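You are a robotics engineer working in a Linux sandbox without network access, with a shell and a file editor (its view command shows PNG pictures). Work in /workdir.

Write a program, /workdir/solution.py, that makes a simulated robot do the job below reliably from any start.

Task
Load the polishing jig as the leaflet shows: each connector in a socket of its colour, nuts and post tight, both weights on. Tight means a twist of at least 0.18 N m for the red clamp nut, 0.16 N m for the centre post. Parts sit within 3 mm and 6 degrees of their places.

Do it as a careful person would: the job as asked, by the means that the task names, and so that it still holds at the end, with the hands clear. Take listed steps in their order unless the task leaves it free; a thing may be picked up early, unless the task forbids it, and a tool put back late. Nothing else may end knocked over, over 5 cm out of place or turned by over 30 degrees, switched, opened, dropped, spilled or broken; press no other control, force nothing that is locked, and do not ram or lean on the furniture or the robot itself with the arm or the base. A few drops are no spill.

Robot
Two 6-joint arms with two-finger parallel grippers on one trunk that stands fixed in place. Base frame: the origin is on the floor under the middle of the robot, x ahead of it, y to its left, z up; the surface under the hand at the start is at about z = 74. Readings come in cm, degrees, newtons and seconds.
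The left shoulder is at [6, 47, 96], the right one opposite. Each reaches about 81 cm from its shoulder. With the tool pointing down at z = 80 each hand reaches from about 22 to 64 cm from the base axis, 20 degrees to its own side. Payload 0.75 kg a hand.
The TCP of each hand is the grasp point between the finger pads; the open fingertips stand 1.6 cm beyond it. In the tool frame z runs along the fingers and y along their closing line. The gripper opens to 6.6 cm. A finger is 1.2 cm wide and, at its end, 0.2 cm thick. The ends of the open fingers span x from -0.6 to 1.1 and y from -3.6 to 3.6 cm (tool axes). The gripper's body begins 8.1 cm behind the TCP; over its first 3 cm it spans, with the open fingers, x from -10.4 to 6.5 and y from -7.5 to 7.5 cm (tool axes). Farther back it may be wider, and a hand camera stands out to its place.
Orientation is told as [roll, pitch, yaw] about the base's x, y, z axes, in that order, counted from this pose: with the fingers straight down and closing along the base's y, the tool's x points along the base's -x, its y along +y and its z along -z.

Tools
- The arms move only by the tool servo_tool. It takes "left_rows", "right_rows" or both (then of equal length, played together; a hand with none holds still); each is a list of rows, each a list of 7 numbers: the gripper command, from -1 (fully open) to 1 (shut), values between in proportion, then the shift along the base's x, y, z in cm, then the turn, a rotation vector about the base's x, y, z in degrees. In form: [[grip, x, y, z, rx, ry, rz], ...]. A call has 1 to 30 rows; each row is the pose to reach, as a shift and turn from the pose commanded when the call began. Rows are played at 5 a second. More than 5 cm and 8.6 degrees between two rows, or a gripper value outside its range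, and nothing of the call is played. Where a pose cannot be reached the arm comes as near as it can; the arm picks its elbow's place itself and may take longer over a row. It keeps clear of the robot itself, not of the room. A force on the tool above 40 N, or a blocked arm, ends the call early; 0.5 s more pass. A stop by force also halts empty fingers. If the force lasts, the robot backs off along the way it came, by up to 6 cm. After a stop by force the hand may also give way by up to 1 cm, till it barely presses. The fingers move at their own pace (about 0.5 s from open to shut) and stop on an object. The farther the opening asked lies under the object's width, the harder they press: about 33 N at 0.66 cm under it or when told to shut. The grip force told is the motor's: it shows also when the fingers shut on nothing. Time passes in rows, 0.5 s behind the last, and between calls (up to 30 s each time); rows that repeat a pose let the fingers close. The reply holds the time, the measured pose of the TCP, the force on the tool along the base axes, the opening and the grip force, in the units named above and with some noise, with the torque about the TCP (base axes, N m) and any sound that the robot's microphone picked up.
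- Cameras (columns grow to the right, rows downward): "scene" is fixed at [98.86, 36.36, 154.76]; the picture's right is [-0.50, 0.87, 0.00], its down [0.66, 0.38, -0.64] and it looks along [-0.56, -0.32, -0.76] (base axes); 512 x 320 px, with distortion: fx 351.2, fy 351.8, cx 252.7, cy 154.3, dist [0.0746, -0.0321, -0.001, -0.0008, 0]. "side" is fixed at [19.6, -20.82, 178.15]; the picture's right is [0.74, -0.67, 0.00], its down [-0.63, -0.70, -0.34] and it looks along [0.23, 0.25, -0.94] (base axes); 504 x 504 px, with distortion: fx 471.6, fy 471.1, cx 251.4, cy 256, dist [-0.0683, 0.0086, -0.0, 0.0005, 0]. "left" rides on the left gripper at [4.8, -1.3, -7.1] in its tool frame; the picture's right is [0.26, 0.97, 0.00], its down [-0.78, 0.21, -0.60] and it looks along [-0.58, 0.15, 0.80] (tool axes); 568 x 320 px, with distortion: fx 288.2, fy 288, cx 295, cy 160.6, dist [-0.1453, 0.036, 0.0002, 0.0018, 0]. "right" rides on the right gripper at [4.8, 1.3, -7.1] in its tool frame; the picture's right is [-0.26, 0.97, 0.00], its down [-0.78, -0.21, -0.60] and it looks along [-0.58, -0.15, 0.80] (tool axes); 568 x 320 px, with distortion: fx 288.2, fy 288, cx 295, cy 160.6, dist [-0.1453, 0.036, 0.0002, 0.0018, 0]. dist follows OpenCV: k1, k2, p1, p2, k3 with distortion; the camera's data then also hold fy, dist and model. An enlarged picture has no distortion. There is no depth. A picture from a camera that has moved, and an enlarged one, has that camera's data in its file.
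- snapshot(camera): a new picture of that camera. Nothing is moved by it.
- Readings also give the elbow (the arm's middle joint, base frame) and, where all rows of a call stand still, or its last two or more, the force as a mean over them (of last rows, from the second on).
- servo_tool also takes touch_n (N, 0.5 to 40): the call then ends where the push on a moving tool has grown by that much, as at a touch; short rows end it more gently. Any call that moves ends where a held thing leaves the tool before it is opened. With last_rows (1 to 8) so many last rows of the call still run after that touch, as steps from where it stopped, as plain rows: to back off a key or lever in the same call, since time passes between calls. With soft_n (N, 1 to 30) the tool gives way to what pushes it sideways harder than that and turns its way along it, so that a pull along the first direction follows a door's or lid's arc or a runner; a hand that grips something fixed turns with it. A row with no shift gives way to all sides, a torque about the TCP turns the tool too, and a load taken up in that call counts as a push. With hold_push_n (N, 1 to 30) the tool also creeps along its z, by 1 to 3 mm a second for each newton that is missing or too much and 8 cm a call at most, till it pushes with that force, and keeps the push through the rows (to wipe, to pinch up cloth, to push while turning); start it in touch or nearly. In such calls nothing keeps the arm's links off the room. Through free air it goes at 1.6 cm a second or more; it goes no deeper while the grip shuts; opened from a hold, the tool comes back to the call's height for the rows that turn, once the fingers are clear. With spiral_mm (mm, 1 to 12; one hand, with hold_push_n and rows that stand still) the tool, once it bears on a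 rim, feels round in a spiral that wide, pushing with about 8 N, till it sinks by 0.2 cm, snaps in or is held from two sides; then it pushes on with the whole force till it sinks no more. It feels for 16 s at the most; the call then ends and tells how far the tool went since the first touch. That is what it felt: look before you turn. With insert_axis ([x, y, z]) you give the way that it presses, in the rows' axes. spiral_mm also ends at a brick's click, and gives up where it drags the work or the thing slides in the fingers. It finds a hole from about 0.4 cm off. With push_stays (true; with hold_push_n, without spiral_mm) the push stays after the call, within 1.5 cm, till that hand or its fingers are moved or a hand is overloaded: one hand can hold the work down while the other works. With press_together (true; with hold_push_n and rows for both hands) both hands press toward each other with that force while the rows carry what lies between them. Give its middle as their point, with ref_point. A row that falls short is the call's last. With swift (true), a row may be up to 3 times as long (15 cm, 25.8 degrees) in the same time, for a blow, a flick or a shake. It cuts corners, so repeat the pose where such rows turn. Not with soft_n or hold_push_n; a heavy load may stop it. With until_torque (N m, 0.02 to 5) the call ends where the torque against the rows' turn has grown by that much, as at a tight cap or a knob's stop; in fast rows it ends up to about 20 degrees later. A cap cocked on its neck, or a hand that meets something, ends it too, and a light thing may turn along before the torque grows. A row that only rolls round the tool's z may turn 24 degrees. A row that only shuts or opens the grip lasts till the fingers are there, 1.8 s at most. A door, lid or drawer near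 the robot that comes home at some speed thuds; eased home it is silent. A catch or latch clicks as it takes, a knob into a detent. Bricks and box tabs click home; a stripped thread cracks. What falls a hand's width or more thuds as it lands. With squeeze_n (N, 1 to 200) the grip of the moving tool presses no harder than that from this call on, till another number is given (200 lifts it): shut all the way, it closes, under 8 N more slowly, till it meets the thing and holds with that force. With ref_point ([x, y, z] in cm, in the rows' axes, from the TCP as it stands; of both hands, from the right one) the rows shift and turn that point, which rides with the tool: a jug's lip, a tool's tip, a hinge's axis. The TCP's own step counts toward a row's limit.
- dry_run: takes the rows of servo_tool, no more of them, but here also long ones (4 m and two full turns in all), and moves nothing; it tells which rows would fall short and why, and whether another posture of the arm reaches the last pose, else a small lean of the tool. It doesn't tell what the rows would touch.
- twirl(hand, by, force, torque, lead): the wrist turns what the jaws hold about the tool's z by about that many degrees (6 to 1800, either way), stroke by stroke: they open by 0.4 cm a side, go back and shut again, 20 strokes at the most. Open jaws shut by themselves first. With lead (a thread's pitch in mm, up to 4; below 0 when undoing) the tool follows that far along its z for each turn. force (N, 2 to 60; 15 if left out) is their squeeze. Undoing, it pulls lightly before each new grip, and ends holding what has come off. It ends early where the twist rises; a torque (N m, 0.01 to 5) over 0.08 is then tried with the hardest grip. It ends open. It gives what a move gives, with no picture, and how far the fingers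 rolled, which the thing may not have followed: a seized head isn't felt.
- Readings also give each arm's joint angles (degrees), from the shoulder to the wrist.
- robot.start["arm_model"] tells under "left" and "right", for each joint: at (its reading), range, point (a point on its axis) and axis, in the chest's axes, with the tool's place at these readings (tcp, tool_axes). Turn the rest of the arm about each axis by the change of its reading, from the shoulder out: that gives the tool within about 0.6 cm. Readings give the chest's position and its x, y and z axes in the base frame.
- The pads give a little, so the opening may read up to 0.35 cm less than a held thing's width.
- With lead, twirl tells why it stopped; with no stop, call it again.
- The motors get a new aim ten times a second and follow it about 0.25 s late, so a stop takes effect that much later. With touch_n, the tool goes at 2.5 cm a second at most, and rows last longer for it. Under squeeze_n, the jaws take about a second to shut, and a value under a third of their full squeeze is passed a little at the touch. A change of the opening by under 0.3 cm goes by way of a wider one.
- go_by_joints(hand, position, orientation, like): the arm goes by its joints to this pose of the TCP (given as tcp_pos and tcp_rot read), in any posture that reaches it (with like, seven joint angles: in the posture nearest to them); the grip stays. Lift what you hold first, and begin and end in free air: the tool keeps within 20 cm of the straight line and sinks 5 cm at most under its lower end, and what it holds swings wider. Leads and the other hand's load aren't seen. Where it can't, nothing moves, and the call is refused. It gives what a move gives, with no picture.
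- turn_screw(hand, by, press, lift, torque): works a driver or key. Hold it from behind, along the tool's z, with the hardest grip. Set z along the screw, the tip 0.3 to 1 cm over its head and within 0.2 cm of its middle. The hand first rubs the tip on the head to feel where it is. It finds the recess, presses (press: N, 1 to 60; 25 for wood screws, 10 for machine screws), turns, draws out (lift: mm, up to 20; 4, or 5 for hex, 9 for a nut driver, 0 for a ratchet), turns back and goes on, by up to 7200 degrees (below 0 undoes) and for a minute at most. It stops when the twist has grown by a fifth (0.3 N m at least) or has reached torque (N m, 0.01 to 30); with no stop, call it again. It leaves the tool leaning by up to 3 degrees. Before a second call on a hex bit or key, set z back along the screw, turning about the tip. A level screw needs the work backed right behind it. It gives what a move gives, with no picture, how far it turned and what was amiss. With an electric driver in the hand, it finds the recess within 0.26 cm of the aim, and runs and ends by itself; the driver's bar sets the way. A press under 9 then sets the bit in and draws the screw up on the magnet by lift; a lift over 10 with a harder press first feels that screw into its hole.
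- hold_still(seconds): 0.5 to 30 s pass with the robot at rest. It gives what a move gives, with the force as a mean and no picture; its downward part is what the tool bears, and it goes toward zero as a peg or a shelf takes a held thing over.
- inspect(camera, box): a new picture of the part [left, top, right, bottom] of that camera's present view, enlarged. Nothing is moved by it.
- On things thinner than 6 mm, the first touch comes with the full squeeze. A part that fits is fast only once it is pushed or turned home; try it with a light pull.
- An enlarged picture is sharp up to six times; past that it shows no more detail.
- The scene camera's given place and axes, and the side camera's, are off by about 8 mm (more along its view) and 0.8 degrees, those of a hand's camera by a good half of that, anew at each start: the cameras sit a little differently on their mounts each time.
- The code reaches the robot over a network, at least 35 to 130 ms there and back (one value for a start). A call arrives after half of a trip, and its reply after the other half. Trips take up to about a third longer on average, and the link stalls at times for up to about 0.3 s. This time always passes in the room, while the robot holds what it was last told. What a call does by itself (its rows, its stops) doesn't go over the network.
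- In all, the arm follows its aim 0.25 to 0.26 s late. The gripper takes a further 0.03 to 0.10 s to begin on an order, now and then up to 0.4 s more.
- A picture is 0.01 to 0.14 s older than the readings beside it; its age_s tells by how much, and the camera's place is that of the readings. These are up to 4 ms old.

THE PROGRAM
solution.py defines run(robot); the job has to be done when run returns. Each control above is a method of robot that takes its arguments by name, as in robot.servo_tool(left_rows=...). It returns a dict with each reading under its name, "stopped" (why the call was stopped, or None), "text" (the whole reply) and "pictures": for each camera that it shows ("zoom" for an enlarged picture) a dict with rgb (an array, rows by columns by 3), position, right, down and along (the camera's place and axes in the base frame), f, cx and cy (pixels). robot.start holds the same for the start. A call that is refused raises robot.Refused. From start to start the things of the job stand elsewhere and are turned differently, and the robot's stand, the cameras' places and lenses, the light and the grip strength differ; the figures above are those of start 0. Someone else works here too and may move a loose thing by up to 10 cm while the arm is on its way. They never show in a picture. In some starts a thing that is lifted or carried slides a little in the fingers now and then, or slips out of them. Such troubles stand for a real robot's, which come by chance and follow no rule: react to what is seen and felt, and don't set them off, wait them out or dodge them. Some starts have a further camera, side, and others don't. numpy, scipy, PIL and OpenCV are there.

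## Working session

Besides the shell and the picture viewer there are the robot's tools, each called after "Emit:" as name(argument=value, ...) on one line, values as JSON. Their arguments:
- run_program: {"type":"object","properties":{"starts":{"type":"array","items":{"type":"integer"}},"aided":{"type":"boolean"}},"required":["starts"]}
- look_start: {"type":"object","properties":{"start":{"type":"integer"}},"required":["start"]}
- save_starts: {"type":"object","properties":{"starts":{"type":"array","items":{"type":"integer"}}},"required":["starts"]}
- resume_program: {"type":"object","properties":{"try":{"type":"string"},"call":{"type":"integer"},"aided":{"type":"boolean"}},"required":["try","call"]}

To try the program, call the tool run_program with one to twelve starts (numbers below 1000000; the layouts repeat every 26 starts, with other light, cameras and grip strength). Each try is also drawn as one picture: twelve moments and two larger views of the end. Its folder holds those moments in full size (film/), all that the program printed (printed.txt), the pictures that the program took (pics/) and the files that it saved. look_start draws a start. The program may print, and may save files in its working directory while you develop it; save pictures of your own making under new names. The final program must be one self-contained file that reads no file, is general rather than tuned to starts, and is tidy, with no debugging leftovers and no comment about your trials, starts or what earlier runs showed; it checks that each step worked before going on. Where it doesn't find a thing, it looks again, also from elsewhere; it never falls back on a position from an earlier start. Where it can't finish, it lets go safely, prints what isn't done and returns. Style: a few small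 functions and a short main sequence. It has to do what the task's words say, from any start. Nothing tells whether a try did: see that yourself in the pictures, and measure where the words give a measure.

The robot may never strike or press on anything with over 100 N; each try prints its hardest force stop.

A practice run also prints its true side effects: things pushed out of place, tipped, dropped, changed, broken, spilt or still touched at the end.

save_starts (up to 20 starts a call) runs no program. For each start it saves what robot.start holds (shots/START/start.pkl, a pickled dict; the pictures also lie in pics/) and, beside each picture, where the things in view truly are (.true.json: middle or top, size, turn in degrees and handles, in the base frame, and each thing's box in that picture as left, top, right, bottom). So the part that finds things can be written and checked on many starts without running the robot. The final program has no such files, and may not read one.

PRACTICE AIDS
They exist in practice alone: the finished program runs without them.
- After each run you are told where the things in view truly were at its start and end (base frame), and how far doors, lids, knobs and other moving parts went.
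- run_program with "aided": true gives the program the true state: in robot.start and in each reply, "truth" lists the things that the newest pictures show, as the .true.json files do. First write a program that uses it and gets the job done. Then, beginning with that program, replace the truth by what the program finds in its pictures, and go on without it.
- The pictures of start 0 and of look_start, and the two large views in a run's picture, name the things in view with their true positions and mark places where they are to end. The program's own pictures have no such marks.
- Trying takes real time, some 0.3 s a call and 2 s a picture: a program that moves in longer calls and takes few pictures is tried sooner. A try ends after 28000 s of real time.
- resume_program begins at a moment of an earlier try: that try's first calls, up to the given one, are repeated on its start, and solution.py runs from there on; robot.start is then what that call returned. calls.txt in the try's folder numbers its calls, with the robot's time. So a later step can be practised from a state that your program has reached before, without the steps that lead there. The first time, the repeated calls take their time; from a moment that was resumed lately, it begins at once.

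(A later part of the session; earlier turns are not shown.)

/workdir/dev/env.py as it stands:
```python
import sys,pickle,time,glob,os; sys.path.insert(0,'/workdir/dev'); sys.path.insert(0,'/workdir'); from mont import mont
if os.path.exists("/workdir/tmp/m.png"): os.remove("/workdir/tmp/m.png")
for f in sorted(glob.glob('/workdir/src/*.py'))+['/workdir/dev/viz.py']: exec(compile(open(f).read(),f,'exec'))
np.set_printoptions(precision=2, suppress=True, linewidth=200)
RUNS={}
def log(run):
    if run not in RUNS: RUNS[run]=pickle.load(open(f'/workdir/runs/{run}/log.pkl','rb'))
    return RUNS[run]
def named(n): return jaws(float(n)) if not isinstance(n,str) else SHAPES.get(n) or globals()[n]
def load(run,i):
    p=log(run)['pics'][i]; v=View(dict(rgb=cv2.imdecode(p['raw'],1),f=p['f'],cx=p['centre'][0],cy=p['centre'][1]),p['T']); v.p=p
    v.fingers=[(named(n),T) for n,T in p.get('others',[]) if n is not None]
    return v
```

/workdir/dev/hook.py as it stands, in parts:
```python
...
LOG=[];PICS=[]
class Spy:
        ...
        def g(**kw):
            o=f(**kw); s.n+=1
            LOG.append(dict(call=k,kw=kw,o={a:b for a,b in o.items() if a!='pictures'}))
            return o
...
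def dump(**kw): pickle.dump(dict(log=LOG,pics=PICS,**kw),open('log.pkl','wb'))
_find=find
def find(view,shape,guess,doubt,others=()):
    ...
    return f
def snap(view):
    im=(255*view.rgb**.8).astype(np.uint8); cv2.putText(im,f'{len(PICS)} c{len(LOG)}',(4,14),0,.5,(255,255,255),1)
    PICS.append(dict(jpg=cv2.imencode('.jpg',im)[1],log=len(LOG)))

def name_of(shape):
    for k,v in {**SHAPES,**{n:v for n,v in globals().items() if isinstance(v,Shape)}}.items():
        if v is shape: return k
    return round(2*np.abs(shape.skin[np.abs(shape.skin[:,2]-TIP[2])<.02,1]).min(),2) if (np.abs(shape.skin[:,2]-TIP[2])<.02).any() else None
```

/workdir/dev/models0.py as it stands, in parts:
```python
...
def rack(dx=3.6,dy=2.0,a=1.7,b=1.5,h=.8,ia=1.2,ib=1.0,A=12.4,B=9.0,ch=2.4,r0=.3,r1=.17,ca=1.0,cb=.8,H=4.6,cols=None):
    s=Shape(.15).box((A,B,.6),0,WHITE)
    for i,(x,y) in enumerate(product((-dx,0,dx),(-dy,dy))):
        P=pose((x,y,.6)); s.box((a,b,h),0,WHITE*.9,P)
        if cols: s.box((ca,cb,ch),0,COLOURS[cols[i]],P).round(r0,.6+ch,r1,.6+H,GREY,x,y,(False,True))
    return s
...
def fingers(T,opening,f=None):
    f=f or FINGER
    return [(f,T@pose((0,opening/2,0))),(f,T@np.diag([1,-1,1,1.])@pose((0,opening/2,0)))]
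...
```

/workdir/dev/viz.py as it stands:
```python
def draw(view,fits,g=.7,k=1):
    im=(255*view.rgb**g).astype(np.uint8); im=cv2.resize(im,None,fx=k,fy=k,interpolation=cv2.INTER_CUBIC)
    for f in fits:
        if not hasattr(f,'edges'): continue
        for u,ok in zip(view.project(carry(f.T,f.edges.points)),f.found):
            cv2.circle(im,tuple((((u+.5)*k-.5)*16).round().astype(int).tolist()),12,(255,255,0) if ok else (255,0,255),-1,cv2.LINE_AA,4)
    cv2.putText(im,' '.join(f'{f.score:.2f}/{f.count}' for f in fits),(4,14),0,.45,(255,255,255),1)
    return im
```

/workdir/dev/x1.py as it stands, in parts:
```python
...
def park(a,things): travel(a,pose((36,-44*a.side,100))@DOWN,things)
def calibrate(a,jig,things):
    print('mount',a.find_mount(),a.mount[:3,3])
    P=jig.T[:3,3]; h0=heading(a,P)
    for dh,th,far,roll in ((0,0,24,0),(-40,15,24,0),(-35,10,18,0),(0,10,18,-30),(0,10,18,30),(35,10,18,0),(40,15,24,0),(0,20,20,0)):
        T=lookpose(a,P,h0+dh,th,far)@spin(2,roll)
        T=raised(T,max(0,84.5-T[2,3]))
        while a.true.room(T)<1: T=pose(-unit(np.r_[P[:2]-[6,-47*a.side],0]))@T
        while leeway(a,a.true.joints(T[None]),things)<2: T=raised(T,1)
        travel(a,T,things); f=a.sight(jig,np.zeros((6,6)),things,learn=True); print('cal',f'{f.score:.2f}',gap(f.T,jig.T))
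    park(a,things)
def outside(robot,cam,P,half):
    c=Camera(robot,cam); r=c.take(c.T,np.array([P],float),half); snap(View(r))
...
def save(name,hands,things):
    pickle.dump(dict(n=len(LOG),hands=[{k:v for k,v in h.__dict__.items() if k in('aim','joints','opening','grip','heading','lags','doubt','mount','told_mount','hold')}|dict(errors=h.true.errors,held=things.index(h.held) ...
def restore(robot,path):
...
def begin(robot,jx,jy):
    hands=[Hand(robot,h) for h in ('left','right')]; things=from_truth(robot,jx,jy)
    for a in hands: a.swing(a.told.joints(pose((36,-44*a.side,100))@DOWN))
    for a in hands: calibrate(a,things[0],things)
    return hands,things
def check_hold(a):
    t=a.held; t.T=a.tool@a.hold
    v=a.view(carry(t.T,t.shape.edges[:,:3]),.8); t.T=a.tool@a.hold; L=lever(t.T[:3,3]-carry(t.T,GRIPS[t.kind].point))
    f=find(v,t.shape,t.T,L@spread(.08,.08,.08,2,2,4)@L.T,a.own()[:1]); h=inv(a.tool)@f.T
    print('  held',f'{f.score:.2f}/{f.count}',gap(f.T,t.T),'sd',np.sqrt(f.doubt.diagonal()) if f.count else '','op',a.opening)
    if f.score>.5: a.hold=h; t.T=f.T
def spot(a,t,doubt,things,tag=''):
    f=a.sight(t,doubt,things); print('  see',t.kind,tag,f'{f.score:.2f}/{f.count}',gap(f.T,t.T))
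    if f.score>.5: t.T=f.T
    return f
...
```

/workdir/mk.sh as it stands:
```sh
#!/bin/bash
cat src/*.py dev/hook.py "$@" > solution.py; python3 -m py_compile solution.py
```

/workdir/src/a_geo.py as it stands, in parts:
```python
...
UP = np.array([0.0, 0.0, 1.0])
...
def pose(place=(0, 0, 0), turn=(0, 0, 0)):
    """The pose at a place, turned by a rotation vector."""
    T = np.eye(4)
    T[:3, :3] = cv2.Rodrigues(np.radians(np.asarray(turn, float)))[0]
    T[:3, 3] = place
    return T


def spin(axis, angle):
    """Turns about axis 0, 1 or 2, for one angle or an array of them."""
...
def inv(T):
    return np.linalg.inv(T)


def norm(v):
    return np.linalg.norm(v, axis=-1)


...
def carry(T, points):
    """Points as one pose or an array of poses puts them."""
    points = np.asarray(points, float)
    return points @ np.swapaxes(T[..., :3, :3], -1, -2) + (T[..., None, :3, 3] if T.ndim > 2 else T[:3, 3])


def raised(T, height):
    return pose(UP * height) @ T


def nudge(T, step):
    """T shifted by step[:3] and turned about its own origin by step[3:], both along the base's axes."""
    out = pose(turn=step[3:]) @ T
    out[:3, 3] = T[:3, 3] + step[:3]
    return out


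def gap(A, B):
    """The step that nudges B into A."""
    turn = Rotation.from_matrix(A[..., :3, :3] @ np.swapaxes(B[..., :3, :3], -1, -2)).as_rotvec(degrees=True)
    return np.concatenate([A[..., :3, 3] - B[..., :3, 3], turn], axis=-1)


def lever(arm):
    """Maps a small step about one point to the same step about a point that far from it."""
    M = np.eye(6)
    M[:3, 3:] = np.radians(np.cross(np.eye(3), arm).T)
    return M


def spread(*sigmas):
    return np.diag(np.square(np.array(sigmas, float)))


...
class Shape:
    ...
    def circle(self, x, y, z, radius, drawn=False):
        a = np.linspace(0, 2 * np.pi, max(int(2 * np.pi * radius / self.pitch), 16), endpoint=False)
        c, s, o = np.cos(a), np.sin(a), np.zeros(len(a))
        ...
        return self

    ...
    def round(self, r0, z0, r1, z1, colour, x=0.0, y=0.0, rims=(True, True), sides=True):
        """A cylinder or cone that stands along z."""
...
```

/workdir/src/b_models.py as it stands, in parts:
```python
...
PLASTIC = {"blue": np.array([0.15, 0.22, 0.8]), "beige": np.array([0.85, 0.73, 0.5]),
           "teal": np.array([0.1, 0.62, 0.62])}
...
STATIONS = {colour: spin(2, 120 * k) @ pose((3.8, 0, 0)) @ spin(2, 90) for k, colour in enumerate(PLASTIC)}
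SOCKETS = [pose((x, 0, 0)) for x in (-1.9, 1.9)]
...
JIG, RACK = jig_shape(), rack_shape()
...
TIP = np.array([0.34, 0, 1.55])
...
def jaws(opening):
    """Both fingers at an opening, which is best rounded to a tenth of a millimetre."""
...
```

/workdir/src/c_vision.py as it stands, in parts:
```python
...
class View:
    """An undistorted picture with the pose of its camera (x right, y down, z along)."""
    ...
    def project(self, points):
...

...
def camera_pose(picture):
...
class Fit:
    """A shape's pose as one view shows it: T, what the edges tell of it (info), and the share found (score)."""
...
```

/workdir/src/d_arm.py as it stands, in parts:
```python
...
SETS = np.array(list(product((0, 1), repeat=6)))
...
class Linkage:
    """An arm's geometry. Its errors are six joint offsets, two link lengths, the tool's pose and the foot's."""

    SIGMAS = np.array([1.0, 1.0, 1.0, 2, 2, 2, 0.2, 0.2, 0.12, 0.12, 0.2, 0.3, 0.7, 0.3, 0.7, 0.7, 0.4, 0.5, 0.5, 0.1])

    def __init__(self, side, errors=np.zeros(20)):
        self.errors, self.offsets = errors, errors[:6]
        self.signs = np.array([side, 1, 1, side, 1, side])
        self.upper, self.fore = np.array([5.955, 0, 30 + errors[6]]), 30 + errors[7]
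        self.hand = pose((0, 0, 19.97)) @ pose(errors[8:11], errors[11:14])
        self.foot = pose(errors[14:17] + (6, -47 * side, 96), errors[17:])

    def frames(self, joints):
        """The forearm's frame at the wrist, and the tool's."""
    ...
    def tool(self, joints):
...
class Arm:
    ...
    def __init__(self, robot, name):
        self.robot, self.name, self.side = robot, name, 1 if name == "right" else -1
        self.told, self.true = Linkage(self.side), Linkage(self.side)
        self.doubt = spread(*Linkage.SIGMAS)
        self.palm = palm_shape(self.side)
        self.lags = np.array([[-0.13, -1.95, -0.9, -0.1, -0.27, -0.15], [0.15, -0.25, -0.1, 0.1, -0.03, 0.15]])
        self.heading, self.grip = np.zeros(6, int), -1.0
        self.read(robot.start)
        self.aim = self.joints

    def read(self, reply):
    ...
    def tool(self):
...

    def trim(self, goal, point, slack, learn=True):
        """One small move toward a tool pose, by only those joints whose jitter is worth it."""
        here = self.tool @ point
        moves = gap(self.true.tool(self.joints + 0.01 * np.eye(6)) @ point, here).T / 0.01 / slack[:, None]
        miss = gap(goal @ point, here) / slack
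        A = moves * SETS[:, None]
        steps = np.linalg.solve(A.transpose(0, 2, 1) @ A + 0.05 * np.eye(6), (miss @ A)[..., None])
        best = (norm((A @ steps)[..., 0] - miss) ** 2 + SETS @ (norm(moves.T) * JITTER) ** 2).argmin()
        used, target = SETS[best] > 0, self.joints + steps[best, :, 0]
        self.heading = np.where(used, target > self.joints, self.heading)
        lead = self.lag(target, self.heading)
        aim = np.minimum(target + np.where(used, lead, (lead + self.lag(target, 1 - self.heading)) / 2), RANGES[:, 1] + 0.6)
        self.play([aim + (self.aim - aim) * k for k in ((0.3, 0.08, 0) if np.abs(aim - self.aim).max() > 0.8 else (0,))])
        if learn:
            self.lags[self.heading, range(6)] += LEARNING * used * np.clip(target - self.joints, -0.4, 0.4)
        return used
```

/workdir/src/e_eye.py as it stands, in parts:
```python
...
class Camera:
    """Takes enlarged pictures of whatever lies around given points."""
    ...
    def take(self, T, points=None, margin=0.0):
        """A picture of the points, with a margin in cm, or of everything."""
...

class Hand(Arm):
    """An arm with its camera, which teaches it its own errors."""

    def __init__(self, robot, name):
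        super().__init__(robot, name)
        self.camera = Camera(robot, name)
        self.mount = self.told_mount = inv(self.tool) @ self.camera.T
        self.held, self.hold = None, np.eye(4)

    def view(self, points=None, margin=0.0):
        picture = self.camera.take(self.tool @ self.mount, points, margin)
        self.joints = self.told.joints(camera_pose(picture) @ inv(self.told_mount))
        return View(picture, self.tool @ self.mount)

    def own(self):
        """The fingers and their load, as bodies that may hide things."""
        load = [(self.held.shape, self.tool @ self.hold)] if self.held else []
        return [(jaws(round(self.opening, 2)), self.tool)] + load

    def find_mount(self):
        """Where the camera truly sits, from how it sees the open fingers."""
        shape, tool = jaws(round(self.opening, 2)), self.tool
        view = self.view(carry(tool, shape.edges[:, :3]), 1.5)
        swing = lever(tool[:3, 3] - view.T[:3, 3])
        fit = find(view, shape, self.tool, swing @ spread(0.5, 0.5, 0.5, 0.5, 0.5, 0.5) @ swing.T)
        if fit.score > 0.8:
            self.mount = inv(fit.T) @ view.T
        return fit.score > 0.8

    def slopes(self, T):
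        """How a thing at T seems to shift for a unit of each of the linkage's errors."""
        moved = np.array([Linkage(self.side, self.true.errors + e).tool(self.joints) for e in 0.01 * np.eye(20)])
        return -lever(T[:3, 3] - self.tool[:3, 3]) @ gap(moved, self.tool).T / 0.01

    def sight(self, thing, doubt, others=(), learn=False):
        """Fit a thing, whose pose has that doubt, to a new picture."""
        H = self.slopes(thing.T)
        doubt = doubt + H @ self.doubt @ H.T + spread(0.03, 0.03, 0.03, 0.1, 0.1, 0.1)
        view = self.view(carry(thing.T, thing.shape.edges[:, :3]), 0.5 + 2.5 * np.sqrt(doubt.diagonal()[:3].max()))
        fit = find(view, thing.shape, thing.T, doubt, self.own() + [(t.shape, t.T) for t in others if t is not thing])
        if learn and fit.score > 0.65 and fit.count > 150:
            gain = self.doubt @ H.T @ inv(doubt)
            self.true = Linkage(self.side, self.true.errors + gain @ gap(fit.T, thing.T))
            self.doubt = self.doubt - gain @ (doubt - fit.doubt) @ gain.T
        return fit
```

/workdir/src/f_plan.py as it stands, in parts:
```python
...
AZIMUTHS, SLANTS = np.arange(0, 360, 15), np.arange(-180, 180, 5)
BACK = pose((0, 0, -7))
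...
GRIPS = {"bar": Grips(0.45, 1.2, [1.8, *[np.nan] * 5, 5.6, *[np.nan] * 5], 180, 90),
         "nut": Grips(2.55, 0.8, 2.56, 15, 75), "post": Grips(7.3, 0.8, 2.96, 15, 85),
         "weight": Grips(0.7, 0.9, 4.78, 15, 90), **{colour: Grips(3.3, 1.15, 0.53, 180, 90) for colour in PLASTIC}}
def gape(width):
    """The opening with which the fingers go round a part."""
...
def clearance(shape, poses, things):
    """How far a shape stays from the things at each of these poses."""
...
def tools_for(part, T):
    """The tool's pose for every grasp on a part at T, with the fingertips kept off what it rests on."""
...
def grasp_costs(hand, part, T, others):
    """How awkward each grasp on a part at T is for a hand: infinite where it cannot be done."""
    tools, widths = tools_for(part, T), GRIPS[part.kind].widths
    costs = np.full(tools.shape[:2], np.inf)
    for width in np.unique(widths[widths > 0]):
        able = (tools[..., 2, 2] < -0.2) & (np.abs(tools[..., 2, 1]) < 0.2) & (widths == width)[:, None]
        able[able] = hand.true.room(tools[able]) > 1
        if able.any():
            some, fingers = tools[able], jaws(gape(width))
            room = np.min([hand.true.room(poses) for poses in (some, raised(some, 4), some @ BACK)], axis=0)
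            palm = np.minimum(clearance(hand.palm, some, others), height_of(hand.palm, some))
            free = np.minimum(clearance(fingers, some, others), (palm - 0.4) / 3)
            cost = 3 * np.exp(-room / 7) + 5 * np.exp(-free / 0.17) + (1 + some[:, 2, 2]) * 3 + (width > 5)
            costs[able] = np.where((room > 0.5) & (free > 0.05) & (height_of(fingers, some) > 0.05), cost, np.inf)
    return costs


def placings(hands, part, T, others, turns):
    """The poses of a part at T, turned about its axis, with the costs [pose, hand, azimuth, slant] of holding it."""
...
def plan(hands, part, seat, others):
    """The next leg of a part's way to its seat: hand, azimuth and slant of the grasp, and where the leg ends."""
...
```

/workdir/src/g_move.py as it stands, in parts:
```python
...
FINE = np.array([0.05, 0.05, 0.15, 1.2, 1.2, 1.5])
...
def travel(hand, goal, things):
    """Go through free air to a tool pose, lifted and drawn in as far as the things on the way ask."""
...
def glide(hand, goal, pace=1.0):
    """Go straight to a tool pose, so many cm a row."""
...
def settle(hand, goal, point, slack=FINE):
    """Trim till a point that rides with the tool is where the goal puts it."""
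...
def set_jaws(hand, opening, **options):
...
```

```bash
cd /workdir && cat > tmp/b.py <<'EOF'
exec(open('/workdir/dev/env.py').read())
sets=[]
for st in (0,10,20,25):
  run=f'018_start{st}'; D=log(run)
  for side in (-1,1):
    L=[]
    for r in D['rec']:
        if r['side']!=side: continue
        v=load(run,r['pic']); f=Fit(v,JIG,v.p['fit'],spread(1,1,1,3,3,3),v.fingers,reaches=(3,2))
        if f.score>.75 and f.count>150: L.append((r['q'],r['mount']@inv(v.T)@f.T,f.doubt,r['heading'],r['q']-r['q0'],r['aim']-r['q'],r['mount'],r['J']))
    sets.append((st,side,[np.array(x) for x in zip(*L)]))
pickle.dump(sets,open('tmp/sets.pkl','wb'))
EOF
python3 tmp/b.py; cat > tmp/c.py <<'EOF'
exec(open('/workdir/dev/env.py').read())
sets=pickle.load(open('tmp/sets.pkl','rb'))
def torques(side,Q):
    Lk=Linkage(side); 
    def pot(Q):
        w,t=Lk.frames(Q); q=Q[:,1]
        return .6*w[:,2,3]+ .9*carry(t,[(0,0,-10)])[:,0,2]+1.5*carry(w,[(0,0,-22)])[:,0,2]+.8*15*np.cos(np.radians(q))
    return np.stack([-(pot(Q+d)-pot(Q))/np.radians(.01)/100 for d in .01*np.eye(6)],-1)
def solve(side,Q,rel,cov,head,dq,lag,mount,J,opt):
    W=inv(cov+spread(.015,.015,.015,.04,.04,.04)); tq=torques(side,Q); s=2.*head-1
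    sig=np.r_[Linkage.SIGMAS,np.full(6,2.*('sag' in opt)+1e-6),np.full(6,.3*('back' in opt)+1e-6),np.full(6,.02*('gain' in opt)+1e-7),.02*('f' in opt)+1e-7,np.full(6,.3*('lag' in opt)+1e-6),np.full(12,.5*('cyc' in opt)+1e-6)]
    def res(e):
        R=rel.copy(); c=inv(mount)@R; c[:,2,3]*=1+e[38]; R=mount@c
        a=np.radians(Q)
        return gap(Linkage(side,e[:20]).tool(Q+e[20:26]*tq+e[26:32]*s+e[32:38]*(Q-Q.mean(0))+e[39:45]*lag+e[45:51]*np.sin(2*a)+e[51:57]*np.cos(2*a))@R,J)
    e=np.zeros(len(sig))
    for it in range(4):
        r=res(e); H=np.stack([(res(e+d)-r)/.001 for d in .001*np.eye(len(e))],-1); P=np.diag(sig**-2.)
        A=np.einsum('nik,nij,njl->kl',H,W,H)+P; e=e-np.linalg.solve(A,np.einsum('nik,nij,nj->k',H,W,r)+P@e)
    r=res(e); return e,r,np.einsum('ni,nij,nj->',r,W,r)/r.size
for st,side,d in sets:
    print(st,side,len(d[0]),'creep',np.abs(d[4]).max(0))
    for opt in ('','sag','back','gain','f','lag','cyc','sag back','sag back gain f'):
        e,r,chi=solve(side,*d,opt)
        print(f'   {opt:16s} chi {chi:.2f} rms',r.std(0).round(3)*10,{'sag':e[20:26],'back':e[26:32],'gain':e[32:38]*100,'f':e[38]*100,'lag':e[39:45],'sag back':e[20:32]}.get(opt,''))
EOF
python3 tmp/c.py
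```

```text
0 -1 26 creep [0.14 0.25 1.18 0.67 0.64 0.61]
                    chi 1.58 rms [0.29 0.29 0.29 0.41 0.55 0.3 ] 
   sag              chi 1.30 rms [0.26 0.28 0.22 0.54 0.55 0.34] [ 0.   -0.35 -0.71 -2.5  -1.19  0.  ]
   back             chi 1.47 rms [0.26 0.29 0.28 0.41 0.54 0.36] [-0.    0.01  0.03  0.    0.03  0.01]
   gain             chi 1.47 rms [0.28 0.27 0.26 0.51 0.56 0.43] [0.39 0.5  0.62 0.14 0.28 0.02]
   f                chi 1.57 rms [0.29 0.29 0.28 0.41 0.55 0.29] 0.26527741325505894
   lag              chi 1.49 rms [0.27 0.28 0.28 0.46 0.56 0.32] [-0.02 -0.01  0.02 -0.02  0.04 -0.01]
   cyc              chi 1.10 rms [0.22 0.25 0.21 0.51 0.51 0.39] 
   sag back         chi 1.22 rms [0.24 0.28 0.2  0.54 0.56 0.39] [ 0.   -0.36 -0.57 -2.31 -1.24  0.   -0.    0.01  0.03 -0.    0.02  0.01]
   sag back gain f  chi 1.16 rms [0.25 0.26 0.19 0.46 0.52 0.37] 
0 1 26 creep [0.1  0.35 0.7  0.35 0.47 0.37]
                    chi 1.70 rms [0.24 0.36 0.26 0.47 0.42 0.51] 
   sag              chi 1.38 rms [0.23 0.29 0.25 0.42 0.58 0.49] [ 0.   -0.31 -0.15  0.92 -2.32  0.  ]
   back             chi 1.43 rms [0.2  0.34 0.2  0.53 0.42 0.57] [ 0.01  0.01  0.   -0.04  0.02 -0.01]
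   gain             chi 1.31 rms [0.24 0.27 0.25 0.42 0.52 0.46] [ 0.44  0.54  0.78 -0.18  0.54  0.06]
   f                chi 1.70 rms [0.24 0.36 0.26 0.47 0.42 0.51] -0.0008157298449964209
   lag              chi 1.47 rms [0.23 0.34 0.2  0.46 0.48 0.54] [ 0.04  0.01  0.01 -0.11  0.03 -0.09]
   cyc              chi 0.93 rms [0.14 0.22 0.23 0.52 0.59 0.56] 
   sag back         chi 1.17 rms [0.2  0.29 0.18 0.44 0.56 0.53] [ 0.   -0.41 -0.01  1.06 -1.78  0.    0.01  0.02  0.   -0.02  0.01 -0.  ]
   sag back gain f  chi 1.02 rms [0.21 0.25 0.16 0.42 0.5  0.5 ] 
10 -1 26 creep [0.07 3.14 6.34 0.37 3.33 0.49]
                    chi 1.92 rms [0.25 0.22 0.45 0.58 0.9  0.71] 
   sag              chi 1.73 rms [0.25 0.2  0.42 0.59 0.9  0.68] [ 0.   -0.41  0.29 -1.65 -1.54  0.  ]
   back             chi 1.78 rms [0.25 0.21 0.44 0.6  0.91 0.68] [-0.01 -0.01  0.   -0.01  0.02 -0.03]
   gain             chi 1.76 rms [0.24 0.2  0.43 0.6  0.96 0.69] [-0.01 -0.07  0.18  0.2   0.31 -0.01]
   f                chi 1.92 rms [0.25 0.22 0.45 0.58 0.89 0.71] 0.05825867026048559
   lag              chi 1.80 rms [0.25 0.22 0.43 0.61 0.88 0.72] [-0.04 -0.01 -0.03  0.01 -0.01 -0.06]
   cyc              chi 1.49 rms [0.24 0.2  0.38 0.69 0.88 0.66] 
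   sag back         chi 1.60 rms [0.23 0.2  0.41 0.6  0.91 0.66] [ 0.   -0.41  0.16 -2.09 -1.29  0.   -0.01 -0.01 -0.01 -0.02  0.01 -0.02]
   sag back gain f  chi 1.52 rms [0.23 0.19 0.4  0.55 0.94 0.68] 
10 1 26 creep [0.15 0.55 1.03 0.53 0.46 0.41]
                    chi 1.04 rms [0.25 0.2  0.19 0.51 0.67 0.51] 
   sag              chi 1.01 rms [0.25 0.2  0.18 0.51 0.66 0.51] [ 0.   -0.01 -0.6   0.01  1.3   0.  ]
   back             chi 0.96 rms [0.24 0.19 0.19 0.49 0.63 0.5 ] [ 0.    0.01  0.01 -0.02  0.01 -0.02]
   gain             chi 1.02 rms [0.24 0.2  0.19 0.52 0.68 0.51] [0.11 0.18 0.15 0.01 0.16 0.01]
   f                chi 1.04 rms [0.25 0.2  0.19 0.51 0.67 0.51] -0.1351396546466122
   lag              chi 0.94 rms [0.23 0.19 0.19 0.5  0.65 0.52] [ 0.04  0.    0.   -0.08  0.02 -0.04]
   cyc              chi 0.96 rms [0.25 0.17 0.18 0.47 0.69 0.48] 
   sag back         chi 0.92 rms [0.24 0.19 0.18 0.47 0.61 0.51] [ 0.   -0.02 -0.59  0.13  1.67  0.    0.    0.    0.   -0.02  0.01 -0.02]
   sag back gain f  chi 0.84 rms [0.22 0.18 0.17 0.46 0.61 0.47] 
20 -1 26 creep [0.09 0.34 0.66 0.46 0.44 0.53]
                    chi 0.60 rms [0.21 0.14 0.2  0.35 0.52 0.29] 
   sag              chi 0.55 rms [0.19 0.14 0.19 0.36 0.55 0.29] [ 0.   -0.22 -0.03 -0.75 -0.39  0.  ]
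   back             chi 0.54 rms [0.17 0.14 0.2  0.35 0.53 0.3 ] [-0.01  0.01  0.02 -0.01  0.02  0.  ]
   gain             chi 0.58 rms [0.2  0.14 0.19 0.35 0.55 0.29] [-0.21 -0.33 -0.03  0.04  0.04  0.  ]
   f                chi 0.56 rms [0.2  0.15 0.18 0.33 0.49 0.29] 0.6723767825820992
   lag              chi 0.58 rms [0.19 0.15 0.2  0.37 0.51 0.28] [-0.02 -0.    0.01  0.01  0.03  0.03]
   cyc              chi 0.55 rms [0.19 0.13 0.19 0.36 0.55 0.26] 
   sag back         chi 0.48 rms [0.15 0.14 0.19 0.36 0.55 0.3 ] [ 0.   -0.23  0.13 -0.89 -0.2   0.   -0.01  0.01  0.02 -0.02  0.02  0.  ]
   sag back gain f  chi 0.44 rms [0.15 0.13 0.17 0.3  0.51 0.31] 
20 1 26 creep [0.11 0.32 0.64 0.23 0.29 0.23]
                    chi 0.55 rms [0.14 0.15 0.18 0.28 0.46 0.37] 
   sag              chi 0.51 rms [0.13 0.15 0.17 0.31 0.44 0.37] [ 0.    0.15 -0.88 -0.97  0.25  0.  ]
   back             chi 0.52 rms [0.14 0.16 0.18 0.25 0.46 0.29] [0.   0.01 0.02 0.01 0.03 0.01]
   gain             chi 0.46 rms [0.13 0.14 0.17 0.27 0.45 0.29] [-0.31  0.13  0.09  0.15  0.26 -0.  ]
   f                chi 0.50 rms [0.13 0.15 0.17 0.31 0.44 0.37] -0.725451888131459
   lag              chi 0.48 rms [0.14 0.14 0.16 0.26 0.44 0.34] [-0.01  0.01  0.05  0.02  0.09  0.01]
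   cyc              chi 0.40 rms [0.11 0.12 0.17 0.3  0.46 0.29] 
   sag back         chi 0.48 rms [0.13 0.15 0.17 0.29 0.43 0.29] [ 0.    0.09 -0.88 -0.51  0.71  0.    0.    0.    0.01  0.01  0.03  0.01]
   sag back gain f  chi 0.39 rms [0.11 0.13 0.15 0.29 0.42 0.27] 
25 -1 26 creep [0.08 0.14 0.17 0.44 0.23 0.3 ]
                    chi 0.40 rms [0.12 0.11 0.21 0.32 0.41 0.28] 
   sag              chi 0.38 rms [0.12 0.11 0.2  0.32 0.43 0.28] [ 0.   -0.08 -0.04 -0.68 -0.19  0.  ]
   back             chi 0.37 rms [0.11 0.11 0.21 0.31 0.44 0.29] [ 0.   -0.   -0.    0.01  0.01  0.01]
   gain             chi 0.38 rms [0.12 0.11 0.21 0.33 0.43 0.25] [-0.08 -0.26 -0.22 -0.03 -0.11  0.01]
   f                chi 0.39 rms [0.12 0.11 0.21 0.33 0.42 0.27] 0.1987744715416228
   lag              chi 0.33 rms [0.12 0.12 0.17 0.32 0.44 0.28] [ 0.01 -0.01 -0.03  0.03 -0.02  0.02]
   cyc              chi 0.34 rms [0.12 0.11 0.19 0.33 0.41 0.26] 
   sag back         chi 0.35 rms [0.11 0.11 0.19 0.3  0.45 0.29] [ 0.   -0.11 -0.07 -0.71 -0.17  0.    0.    0.   -0.    0.    0.01  0.01]
   sag back gain f  chi 0.30 rms [0.11 0.11 0.17 0.36 0.45 0.25] 
25 1 26 creep [0.1  0.34 0.69 0.28 0.51 0.37]
                    chi 0.40 rms [0.17 0.13 0.15 0.25 0.49 0.27] 
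   sag              chi 0.39 rms [0.17 0.12 0.16 0.24 0.48 0.29] [ 0.   -0.07 -0.36  0.03  0.84  0.  ]
   back             chi 0.34 rms [0.16 0.11 0.14 0.27 0.47 0.24] [-0.   -0.    0.01 -0.01 -0.    0.01]
   gain             chi 0.36 rms [0.16 0.12 0.15 0.28 0.48 0.2 ] [-0.24 -0.12  0.06  0.03 -0.06  0.  ]
   f                chi 0.40 rms [0.17 0.13 0.15 0.25 0.49 0.27] -0.060274983282966384
   lag              chi 0.37 rms [0.18 0.13 0.13 0.27 0.48 0.27] [ 0.01 -0.   -0.01 -0.04 -0.02  0.01]
   cyc              chi 0.33 rms [0.15 0.1  0.15 0.26 0.5  0.24] 
   sag back         chi 0.33 rms [0.16 0.11 0.14 0.29 0.48 0.24] [ 0.   -0.07 -0.3  -0.37  0.52  0.   -0.   -0.    0.01 -0.02 -0.    0.01]
   sag back gain f  chi 0.32 rms [0.16 0.11 0.14 0.3  0.48 0.21] 
```

```bash
cd /workdir && cat > tmp/c.py <<'EOF'
exec(open('/workdir/dev/env.py').read())
sets=pickle.load(open('tmp/sets.pkl','rb'))
for st,side,d in sets[:4]:
    Q,dq=d[0],d[4]; L=Linkage(side); g=gap(L.tool(Q),L.tool(Q-dq)); print(st,side,np.abs(g).max(0),g.std(0))
print(np.c_[Q.round(0),g,dq][:26])
EOF
python3 tmp/c.py
```

```text
0 -1 [0.08 0.12 0.39 0.24 0.13 0.11] [0.03 0.05 0.09 0.05 0.07 0.05]
0 1 [0.09 0.07 0.06 0.19 0.11 0.18] [0.04 0.03 0.03 0.07 0.05 0.06]
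10 -1 [0.07 0.07 0.08 0.18 0.2  0.17] [0.03 0.03 0.02 0.07 0.07 0.06]
10 1 [0.07 0.07 0.06 0.2  0.25 0.18] [0.02 0.03 0.02 0.06 0.07 0.06]
[[  56.     40.     70.     -6.     57.     23.      0.05   -0.     -0.01   -0.01   -0.03    0.1    -0.04    0.05   -0.07   -0.      0.     -0.14]
 [  35.     37.     85.     29.     47.    -76.      0.06    0.04   -0.02   -0.07   -0.04    0.08    0.02    0.14   -0.24   -0.14    0.1     0.05]
 [  38.     53.     44.      9.     80.    -75.      0.03    0.04   -0.06   -0.15   -0.06    0.05    0.07    0.25   -0.38   -0.17    0.17    0.06]
 [  57.     51.     54.    -13.     62.     43.      0.02   -0.03   -0.03   -0.05   -0.04    0.05   -0.02   -0.01    0.09   -0.05   -0.06   -0.05]
 [  34.     57.     39.     13.     82.    -83.      0.04    0.02   -0.04   -0.1    -0.08    0.09    0.04    0.22   -0.38   -0.13    0.16   -0.  ]
 [  41.     47.     63.     27.     36.    136.     -0.01    0.05   -0.01   -0.03   -0.18    0.02    0.08    0.01    0.02   -0.14   -0.18    0.04]
 [  53.     35.     84.    -50.     24.   -118.      0.04    0.05   -0.03   -0.1    -0.16   -0.01    0.05    0.15   -0.16   -0.36    0.11    0.25]
 [  50.     51.     43.    -18.     61.   -143.      0.06    0.07   -0.04   -0.13   -0.13    0.02    0.06    0.35   -0.55   -0.18    0.22   -0.01]
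 [  37.     50.     53.     40.     50.    114.     -0.01    0.06   -0.04   -0.04   -0.1    -0.05    0.08    0.04   -0.     -0.11   -0.17    0.07]
 [  58.     60.     37.    -13.     75.     56.      0.04   -0.03   -0.01   -0.02    0.01    0.08   -0.05   -0.      0.03    0.01   -0.04   -0.13]
 [  52.     43.     73.     -5.     43.      8.      0.06    0.01   -0.01   -0.11   -0.03    0.06   -0.02    0.13   -0.23   -0.07    0.18   -0.06]
 [  39.     53.     51.     12.     68.    -59.      0.03    0.02   -0.03   -0.2     0.05    0.18    0.03    0.31   -0.58   -0.15    0.45   -0.03]
 [  38.     43.     64.     29.     41.    131.     -0.      0.03   -0.03   -0.02   -0.23   -0.06    0.08   -0.04    0.17   -0.12   -0.35    0.02]
 [  49.     38.     68.    -15.     38.   -158.      0.02    0.05   -0.01   -0.12   -0.16    0.03    0.08    0.11   -0.15   -0.3     0.06    0.16]
 [  58.     58.     34.    -40.     74.   -109.      0.07    0.06    0.02   -0.19   -0.16   -0.01    0.04    0.55   -1.03   -0.14    0.46   -0.33]
 [  45.     42.     70.      7.     57.    -34.      0.06    0.02   -0.03   -0.09    0.     -0.04    0.      0.18   -0.28   -0.09    0.16    0.1 ]
 [  55.     60.     33.     -8.     78.     40.      0.02   -0.02    0.01   -0.02   -0.      0.02   -0.02    0.02   -0.06   -0.01    0.05   -0.05]
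 [  40.     45.     66.     13.     55.    -46.      0.04   -0.01   -0.04   -0.16   -0.04    0.01    0.02    0.12   -0.18   -0.2     0.11    0.11]
 [  37.     39.     78.     21.     45.    -55.      0.06    0.03   -0.03   -0.13   -0.04    0.03    0.04    0.16   -0.27   -0.23    0.13    0.17]
 [  59.     68.     24.    -43.     81.    -99.      0.04    0.02   -0.01   -0.18   -0.16   -0.03    0.03    0.51   -0.92   -0.18    0.4    -0.27]
 [  58.     59.     38.    -15.     73.     52.      0.02   -0.02    0.01   -0.03   -0.03    0.08   -0.02   -0.05    0.08   -0.03   -0.05   -0.09]
 [  38.     43.     73.     21.     51.    -64.      0.02    0.03   -0.05   -0.14   -0.04    0.07    0.05    0.13   -0.2    -0.19    0.1     0.1 ]
 [  49.     38.     73.    -32.     36.   -134.     -0.      0.07    0.02   -0.15   -0.25   -0.04    0.15    0.1    -0.14   -0.53    0.14    0.41]
 [  48.     55.     43.    -12.     60.   -153.     -0.01    0.07   -0.03    0.02   -0.05   -0.02    0.06    0.15   -0.23   -0.06    0.05    0.09]
 [  42.     50.     55.      7.     67.    -43.      0.06    0.02   -0.06   -0.12   -0.03    0.07    0.01    0.24   -0.37   -0.12    0.18   -0.01]
 [  54.     42.     72.     -7.     50.     18.      0.02    0.01   -0.02   -0.06   -0.04    0.04    0.01    0.08   -0.11   -0.06    0.06   -0.02]]
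```

```bash
cd /workdir && cat > tmp/c.py <<'EOF'
exec(open('/workdir/dev/env.py').read())
sets=pickle.load(open('tmp/sets.pkl','rb'))
for st,side,d in sets:
    Q,dq=d[0],d[4]; L=Linkage(side); E=inv(L.tool(Q-dq))@L.tool(Q); g=gap(E,np.eye(4)); m=np.median(g,0); print(st,side,'median',m*10,'mad',1.48*np.median(np.abs(g-m),0)*10,'max',np.abs(g-m).max(0)*10)
    if st==0: print(np.c_[Q.round(0),(g-m)*10][norm((g-m)[:,:3])>.05])
D=log('017_start0')
import json
for i in range(21,37,2):
    o=D['log'][i]['o']; print(o['right_tcp_pos'],o['right_tcp_rot'],D['log'][i+1]['o'].keys(), D['log'][i+1]['o']['text'][:300]) if i==21 else 0
print(D['log'][25]['o']['text'])
EOF
python3 tmp/c.py
```

```text
0 -1 median [ 0.42  0.16  0.5  -0.26 -0.44 -0.45] mad [0.18 0.2  0.22 0.77 0.62 0.13] max [2.32 0.79 3.47 1.42 2.59 1.84]
[[  35.     33.     89.     21.     44.    -64.     -0.04    0.59   -0.33   -0.01   -1.36    0.37]
 [  38.     66.     24.     24.     76.    116.      2.32   -0.79   -3.47    1.42    2.59    1.84]
 [  56.     34.     95.    -26.     23.     43.      0.5     0.31    0.38    0.3     0.43    0.  ]
 [  49.     64.     21.    -22.     85.   -109.     -0.45   -0.13    0.32    0.27   -0.47    0.52]]
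0 1 median [ 0.33  0.41 -0.14 -0.52 -0.32  0.04] mad [0.35 0.36 0.19 0.68 0.58 0.45] max [0.52 0.51 0.48 1.1  1.66 1.89]
[[ 54.    62.    34.    -8.    80.    47.    -0.31  -0.45   0.12   0.81  -0.41  -0.43]
 [ 43.    64.    34.    12.    56.   154.    -0.4    0.41   0.38   0.2   -1.19   0.16]
 [ 39.    60.    40.    30.    59.   124.    -0.49   0.18   0.43   0.86  -1.66   0.25]
 [ 40.    63.    38.    28.    58.   128.    -0.02   0.51  -0.24   0.11  -0.17   1.89]
 [ 60.    55.    46.   -49.    75.   -92.    -0.28   0.28   0.44  -0.84   0.18  -0.83]
 [ 47.    52.    56.     1.    60.    -7.    -0.17  -0.34   0.35   0.53   0.37  -0.07]
 [ 45.    40.    70.     1.    63.    -9.     0.52  -0.45   0.01  -0.17   1.14   0.32]
 [ 32.    38.    86.    32.    45.   -70.     0.25  -0.48  -0.04  -0.58  -0.13   0.19]
 [ 44.    50.    53.     1.    79.   -32.     0.16  -0.24  -0.48  -0.39   0.1    0.36]]
10 -1 median [ 0.33  0.2   0.   -0.88  0.33 -0.47] mad [0.16 0.17 0.15 0.75 1.37 0.45] max [0.63 0.44 0.36 1.53 1.63 2.2 ]
10 1 median [-0.04 -0.35  0.33 -0.05  0.74 -0.87] mad [0.27 0.18 0.14 0.81 0.93 0.38] max [0.66 0.37 0.41 2.06 1.3  1.23]
20 -1 median [ 0.01 -0.05 -0.14 -0.94 -0.04 -0.57] mad [0.13 0.15 0.19 0.71 0.99 0.36] max [0.68 0.43 0.45 1.78 1.4  0.78]
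20 1 median [-0.08 -0.18 -0.3  -0.22  0.13 -0.3 ] mad [0.18 0.31 0.13 0.38 0.6  0.32] max [0.47 0.65 0.96 1.13 1.04 0.79]
25 -1 median [-0.21  0.23 -0.07 -0.64 -0.81  0.24] mad [0.25 0.18 0.35 0.77 0.45 0.35] max [0.47 0.44 0.97 2.27 1.43 1.88]
25 1 median [-0.09  0.02 -0.19 -0.91 -0.29  0.31] mad [0.35 0.41 0.31 0.82 0.92 0.42] max [0.73 0.7  0.96 1.59 1.43 2.11]
[43.64, -3.5, 87.98] [-0.1, -0.2, 47.5] dict_keys(['stopped', 'text', '1.20 times; it has an f, cx and cy of its own', 'truth']) 1.20 times; it has an f, cx and cy of its own
time_s: 48.5
left_tcp_pos: [35.91, 44.38, 100.32]
left_tcp_rot: [0.4, -3.5, 0.5]
left_ft_force: [2.4, -0.2, -0.1]
left_torque: [0.0, -0.05, -0.01]
left_opening: 6.6
left_finger_force: 0.1
left_joint angles: [5.5, -12.1, 0.0, 114.3, -0.8, 74.5, 6.1]
left_elbow: [5.48, 46.99, 126.61]
right_tcp_pos: [45.08, 0.93, 84.17]
right_tcp_rot: [-2.1, -9.6, 10.9]
right_ft_force: [1.6, 2.1, 1.6]
right_torque: [-0.09, 0.04, -0.02]
right_opening: 6.6
right_finger_force: 0.0
right_joint angles: [53.4, 66.3, 0.0, 21.3, -8.0, 86.8, 42.7]
right_elbow: [23.8, -23.0, 102.61]
right joints allow a turn about the tool's z of: [130.0, -210.0]
chest position: [-0.01, 0.02, 96.0]
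chest axes: [[1.0, 0.0, 0.0], [0.0, 1.0, 0.0], [0.0, 0.0, 1.0]]
```

```bash
cd /workdir && python3 - <<'EOF'
p='src/e_eye.py'; s=open(p).read()
a=s.index('class Hand(Arm)')
s=s[:a]+'''class Hand(Arm):
    """An arm with its camera, which teaches it its own errors."""

    def __init__(self, robot, name):
        super().__init__(robot, name)
        self.camera = Camera(robot, name)
        self.mount = self.told_mount = inv(self.tool) @ self.camera.T
        self.mounts, self.lessons = [self.told_mount], []
        self.doubt = spread(*Linkage.SIGMAS)
        self.held, self.hold = None, np.eye(4)

    def view(self, points=None, margin=0.0):
        """A new picture. The camera's given pose tells the joints of that moment."""
        picture = self.camera.take(self.tool @ self.mount, points, margin)
        self.camera.T = camera_pose(picture)
        self.mounts.append(inv(self.told.tool(self.joints)) @ self.camera.T)
        self.told_mount = nudge(self.told_mount, np.median(gap(np.array(self.mounts), self.told_mount), axis=0))
        self.joints = self.told.joints(self.camera.T @ inv(self.told_mount))
        return View(picture, self.tool @ self.mount)

    def own(self):
        """The fingers and their load, as bodies that may hide things."""
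        load = [(self.held.shape, self.tool @ self.hold)] if self.held else []
        return [(jaws(round(self.opening, 2)), self.tool)] + load

    def find_mount(self):
        """Where the camera truly sits, from how it sees the open fingers."""
        shape, tool = jaws(round(self.opening, 2)), self.tool
        view = self.view(carry(tool, shape.edges[:, :3]), 1.5)
        swing = lever(tool[:3, 3] - view.T[:3, 3])
        fit = find(view, shape, self.tool, swing @ spread(0.5, 0.5, 0.5, 0.5, 0.5, 0.5) @ swing.T)
        if fit.score > 0.8:
            self.mount = inv(fit.T) @ view.T
        return fit.score > 0.8

    def unsure(self, T):
        """The doubt that the linkage's errors leave about a thing that is seen at T."""
        moved = np.array([Linkage(self.side, self.true.errors + e).tool(self.joints) for e in 0.01 * np.eye(20)])
        slopes = lever(T[:3, 3] - self.tool[:3, 3]) @ gap(moved, self.tool).T / 0.01
        return slopes @ self.doubt @ slopes.T + spread(0.03, 0.03, 0.03, 0.1, 0.1, 0.1)

    def sight(self, thing, doubt, things):
        """Fit a thing, whose pose has that doubt, to a new picture."""
        view = self.view(carry(thing.T, thing.shape.edges[:, :3]), 0.5 + 2.5 * np.sqrt(doubt.diagonal()[:3].max()))
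        others = [(other.shape, other.T) for other in things if other not in (thing, self.held)]
        return find(view, thing.shape, thing.T, doubt, self.own() + others)

    def study(self, jig, things):
        """Look at the jig and refit the linkage to all such looks. Tells by how much this one surprised."""
        fit = self.sight(jig, self.unsure(jig.T), things)
        if fit.score < 0.65 or fit.count < 120:
            return np.inf
        trust = inv(fit.doubt + spread(0.02, 0.02, 0.02, 0.05, 0.05, 0.05))
        self.lessons.append((self.camera.T, inv(self.tool) @ fit.T, trust))
        cameras, seen, trust = map(np.array, zip(*self.lessons))
        joints, errors = self.told.joints(cameras @ inv(self.told_mount)), self.true.errors
        prior = inv(spread(*Linkage.SIGMAS))
        for turn in range(4):
            misses = np.array([gap(Linkage(self.side, errors + e).tool(joints) @ seen, jig.T)
                               for e in 0.01 * np.eye(21, 20)])
            slopes, miss = (misses[:20] - misses[20]) / 0.01, misses[20]
            weights = trust / (1 + (turn > 0) * np.einsum("ni,nij,nj->n", miss, trust, miss) / 25)[:, None, None]
            pull = np.einsum("kni,nij->knj", slopes, weights).reshape(20, -1)
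            self.doubt = inv(pull @ slopes.reshape(20, -1).T + prior)
            errors = errors - self.doubt @ (pull @ miss.ravel() + prior @ errors)
        self.true = Linkage(self.side, errors)
        return norm(gap(fit.T, jig.T)[:3])

    def feel(self):
        """Correct how the load sits in the fingers from a picture of it. Tells the fit."""
        part = self.held
        part.T = self.tool @ self.hold
        view = self.view(carry(part.T, part.shape.edges[:, :3]), 0.8)
        part.T = self.tool @ self.hold
        axes = lever(part.T[:3, 3] - carry(self.tool, TIP)) @ np.kron(np.eye(2), part.T[:3, :3])
        doubt = axes @ spread(0.03, 0.03, 0.08, 1.5, 1.5, 3) @ axes.T
        fit = Fit(view, part.shape, part.T, doubt, self.own()[:1])
        if fit.score < 0.75:
            wide = find(view, part.shape, part.T, 16 * doubt, self.own()[:1])
            fit = wide if wide.score > fit.score + 0.1 else fit
        if fit.score > 0.5:
            part.T, self.hold = fit.T, inv(self.tool) @ fit.T
        return fit
'''
open(p,'w').write(s)
p='src/d_arm.py'; s=open(p).read()
s=s.replace("        self.doubt = spread(*Linkage.SIGMAS)\n","")
s=s.replace("0.3, 0.7, 0.3, 0.7, 0.7, 0.4, 0.5, 0.5, 0.1])","0.3, 0.7, 0.3, 2, 2, 0.4, 0.5, 0.5, 2])")
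s=s.replace("def trim(self, goal, point, slack, learn=True):","def trim(self, goal, point, slack, pressing=False):")
s=s.replace('''        A = moves * SETS[:, None]
''','''        sets = SETS[SETS[:, 1] >= pressing]
        A = moves * sets[:, None]
''')
s=s.replace("+ SETS @ (norm","+ sets @ (norm").replace("SETS[best] > 0","sets[best] > 0").replace("        if learn:\n","        if not pressing:\n").replace("        return used\n","")
open(p,'w').write(s)
p='src/f_plan.py'; s=open(p).read()
s=s.replace('''    return costs


def placings''','''    return costs + (np.abs(SLANTS - 50) > 45)


def placings''')
open(p,'w').write(s)
p='dev/hook.py'; s=open(p).read()
a=s.index('_find=find'); b=s.index('def snap')
s=s[:a]+'''def note(view,shape,guess,doubt,others,f,t=None):
    im=(255*view.rgb**.8).astype(np.uint8)
    if hasattr(f,'edges'):
        for u,ok in zip(view.project(carry(f.T,f.edges.points)),f.found):
            cv2.circle(im,tuple((u*16).round().astype(int).tolist()),10,(255,255,0) if ok else (255,0,255),-1,cv2.LINE_AA,4)
    cv2.putText(im,f'{len(PICS)} c{len(LOG)} {f.score:.2f}/{f.count}',(4,14),0,.5,(255,255,255),1)
    PICS.append(dict(jpg=cv2.imencode('.jpg',im)[1],raw=cv2.imencode('.png',(view.rgb*255).round().astype(np.uint8))[1],T=view.T,f=view.f,centre=view.centre,guess=guess,doubt=doubt,shape=name_of(shape),others=[(name_of(s),T) for s,T in others],fit=f.T,score=f.score,count=f.count,log=len(LOG)))
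    print(f'    #{len(PICS)-1} c{len(LOG)} {name_of(shape)} {f.score:.2f}/{f.count}',gap(f.T,guess))
_find=find; DEPTH=[0]
def find(view,shape,guess,doubt,others=()):
    DEPTH[0]+=1; f=_find(view,shape,guess,doubt,others); DEPTH[0]-=1
    if not DEPTH[0]: note(view,shape,guess,doubt,others,f)
    return f
_init=Fit.__init__
def _fit(s,view,shape,guess,doubt,others=(),*a,**k):
    _init(s,view,shape,guess,doubt,others,*a,**k)
    if not DEPTH[0]: note(view,shape,guess,doubt,others,s)
Fit.__init__=_fit
'''+s[b:]
open(p,'w').write(s)
p='dev/x1.py'; s=open(p).read()
s=s.replace("f=a.sight(jig,np.zeros((6,6)),things,learn=True); print('cal',f'{f.score:.2f}',gap(f.T,jig.T))","a.study(jig,things)")
s=s.replace("'told_mount','hold')","'told_mount','hold','mounts','lessons')")
a=s.index('def check_hold')
s=s[:a]+'''def spot(a,t,doubt,things):
    f=a.sight(t,doubt,things)
    if f.score>.5: t.T=f.T
    return f
def pick(a,t,g,things,rack=None):
    w=GRIPS[t.kind].widths[g[0]]; G=lambda: tools_for(t,t.T)[g]
    travel(a,G()@BACK,things); set_jaws(a,gape(w))
    if rack:
        T0=rack.T; spot(a,rack,spread(.5,.5,.05,.2,.2,3)+a.unsure(rack.T),things)
        for k in things:
            if k.kind in PLASTIC and RACK.clearance(carry(inv(T0),k.T[None,:3,3]))[0]<.1: k.T=rack.T@inv(T0)@k.T
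        spot(a,t,spread(.08,.08,.02,.5,.5,2),things)
    else: spot(a,t,spread(.3,.3,.03,.3,.3,3)+a.unsure(t.T),things)
    glide(a,G()@pose((0,0,-2.5))); spot(a,t,spread(.05,.05,.02,.3,.3,1),things)
    glide(a,G(),.6); settle(a,G(),pose(TIP)); T0=a.tool
    set_jaws(a,0); print('  gripped',a.opening,w,gap(a.tool,T0),gap(T0,G()))
    hold=inv(a.tool)@t.T; hold[1,3]-=carry(hold,GRIPS[t.kind].point)[1]; a.held,a.hold=t,hold
    glide(a,raised(a.tool,3),.6); a.feel()
PECKS=[(0,0,0)]*2+[carry(spin(2,137.5*k),(.05*np.sqrt(k),0,0)) for k in range(1,11)]
def sink(a,goal,S):
    stalls=0; h=gap(a.tool@a.hold,goal@a.hold)[2]
    while stalls<2:
        a.trim(raised(goal,max(h-.35-.25*stalls,-.3-.2*stalls)),a.hold,FINE,pressing=True)
        e=gap(a.tool@a.hold,S); print('      ',e,a.aim-a.joints,a.reply[a.name+'_ft_force'])
        stalls=stalls+1 if h-e[2]<.1 else 0; h=e[2]
    return h
def lower(a,S,entry,things,ok=.3):
    goal=lambda h,o=(0,0,0): raised(pose(o)@S@inv(a.hold),h)
    travel(a,goal(entry+2)@pose((0,0,-4)),things); a.study(things[0],things); glide(a,goal(entry+1)); a.feel()
    for k,o in enumerate(PECKS):
        glide(a,goal(entry+.3,o),.6); settle(a,goal(entry+.2,o),a.hold); print('    peck',k,gap(a.tool@a.hold,S))
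        if sink(a,goal(0,o),S)<ok: return True
        if k%3==0: outside(a.robot,'scene',S[:3,3]+UP*1,4)
        glide(a,goal(entry+.7,o),.6)
        if k%3==1: a.feel()
def release(a,w,things):
    t=a.held; t.T=a.tool@a.hold; set_jaws(a,gape(w)); a.held=None; glide(a,a.tool@BACK)
    spot(a,t,spread(.15,.15,.3,2,2,2),things)
'''
open(p,'w').write(s)
EOF
cat > dev/e9.py <<'EOF'
def run1(robot):
    hands,things=begin(robot,51,2); jig=things[0]; save('cal',hands,things)
    L,R=hands; rack=next(t for t in things if t.kind=='rack'); cons=[t for t in things if t.kind in PLASTIC]
    done=[]
    for c,st in STATIONS.items():
        for so in SOCKETS:
            p=next(t for t in cons if t.kind==c and t not in done); S=jig.T@st@so
            a,g,E=plan(hands,p,S,[t for t in things if t is not p]); print(c,a.name,AZIMUTHS[g[0]],SLANTS[g[1]],E[:3,3])
            pick(a,p,g,things,rack); lower(a,E,1.1,things); release(a,.53,things); done.append(p); print('  end',gap(p.T,E))
    save('cons',hands,things)
    for st in STATIONS.values():
        S=raised(jig.T@st,2.46); p=next(t for t in things if t.kind=='bar' and t not in done)
        a,g,E=plan(hands,p,S,[t for t in things if t is not p]); print('bar',a.name,AZIMUTHS[g[0]],SLANTS[g[1]],E[:3,3])
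        pick(a,p,g,things); lower(a,E,2.14,things); release(a,GRIPS['bar'].widths[g[0]],things); done.append(p); print('  end',gap(p.T,E))
    park(a,things); save('bars',hands,things)
EOF
./mk.sh dev/x1.py dev/e9.py
```

```text
(no output)
```

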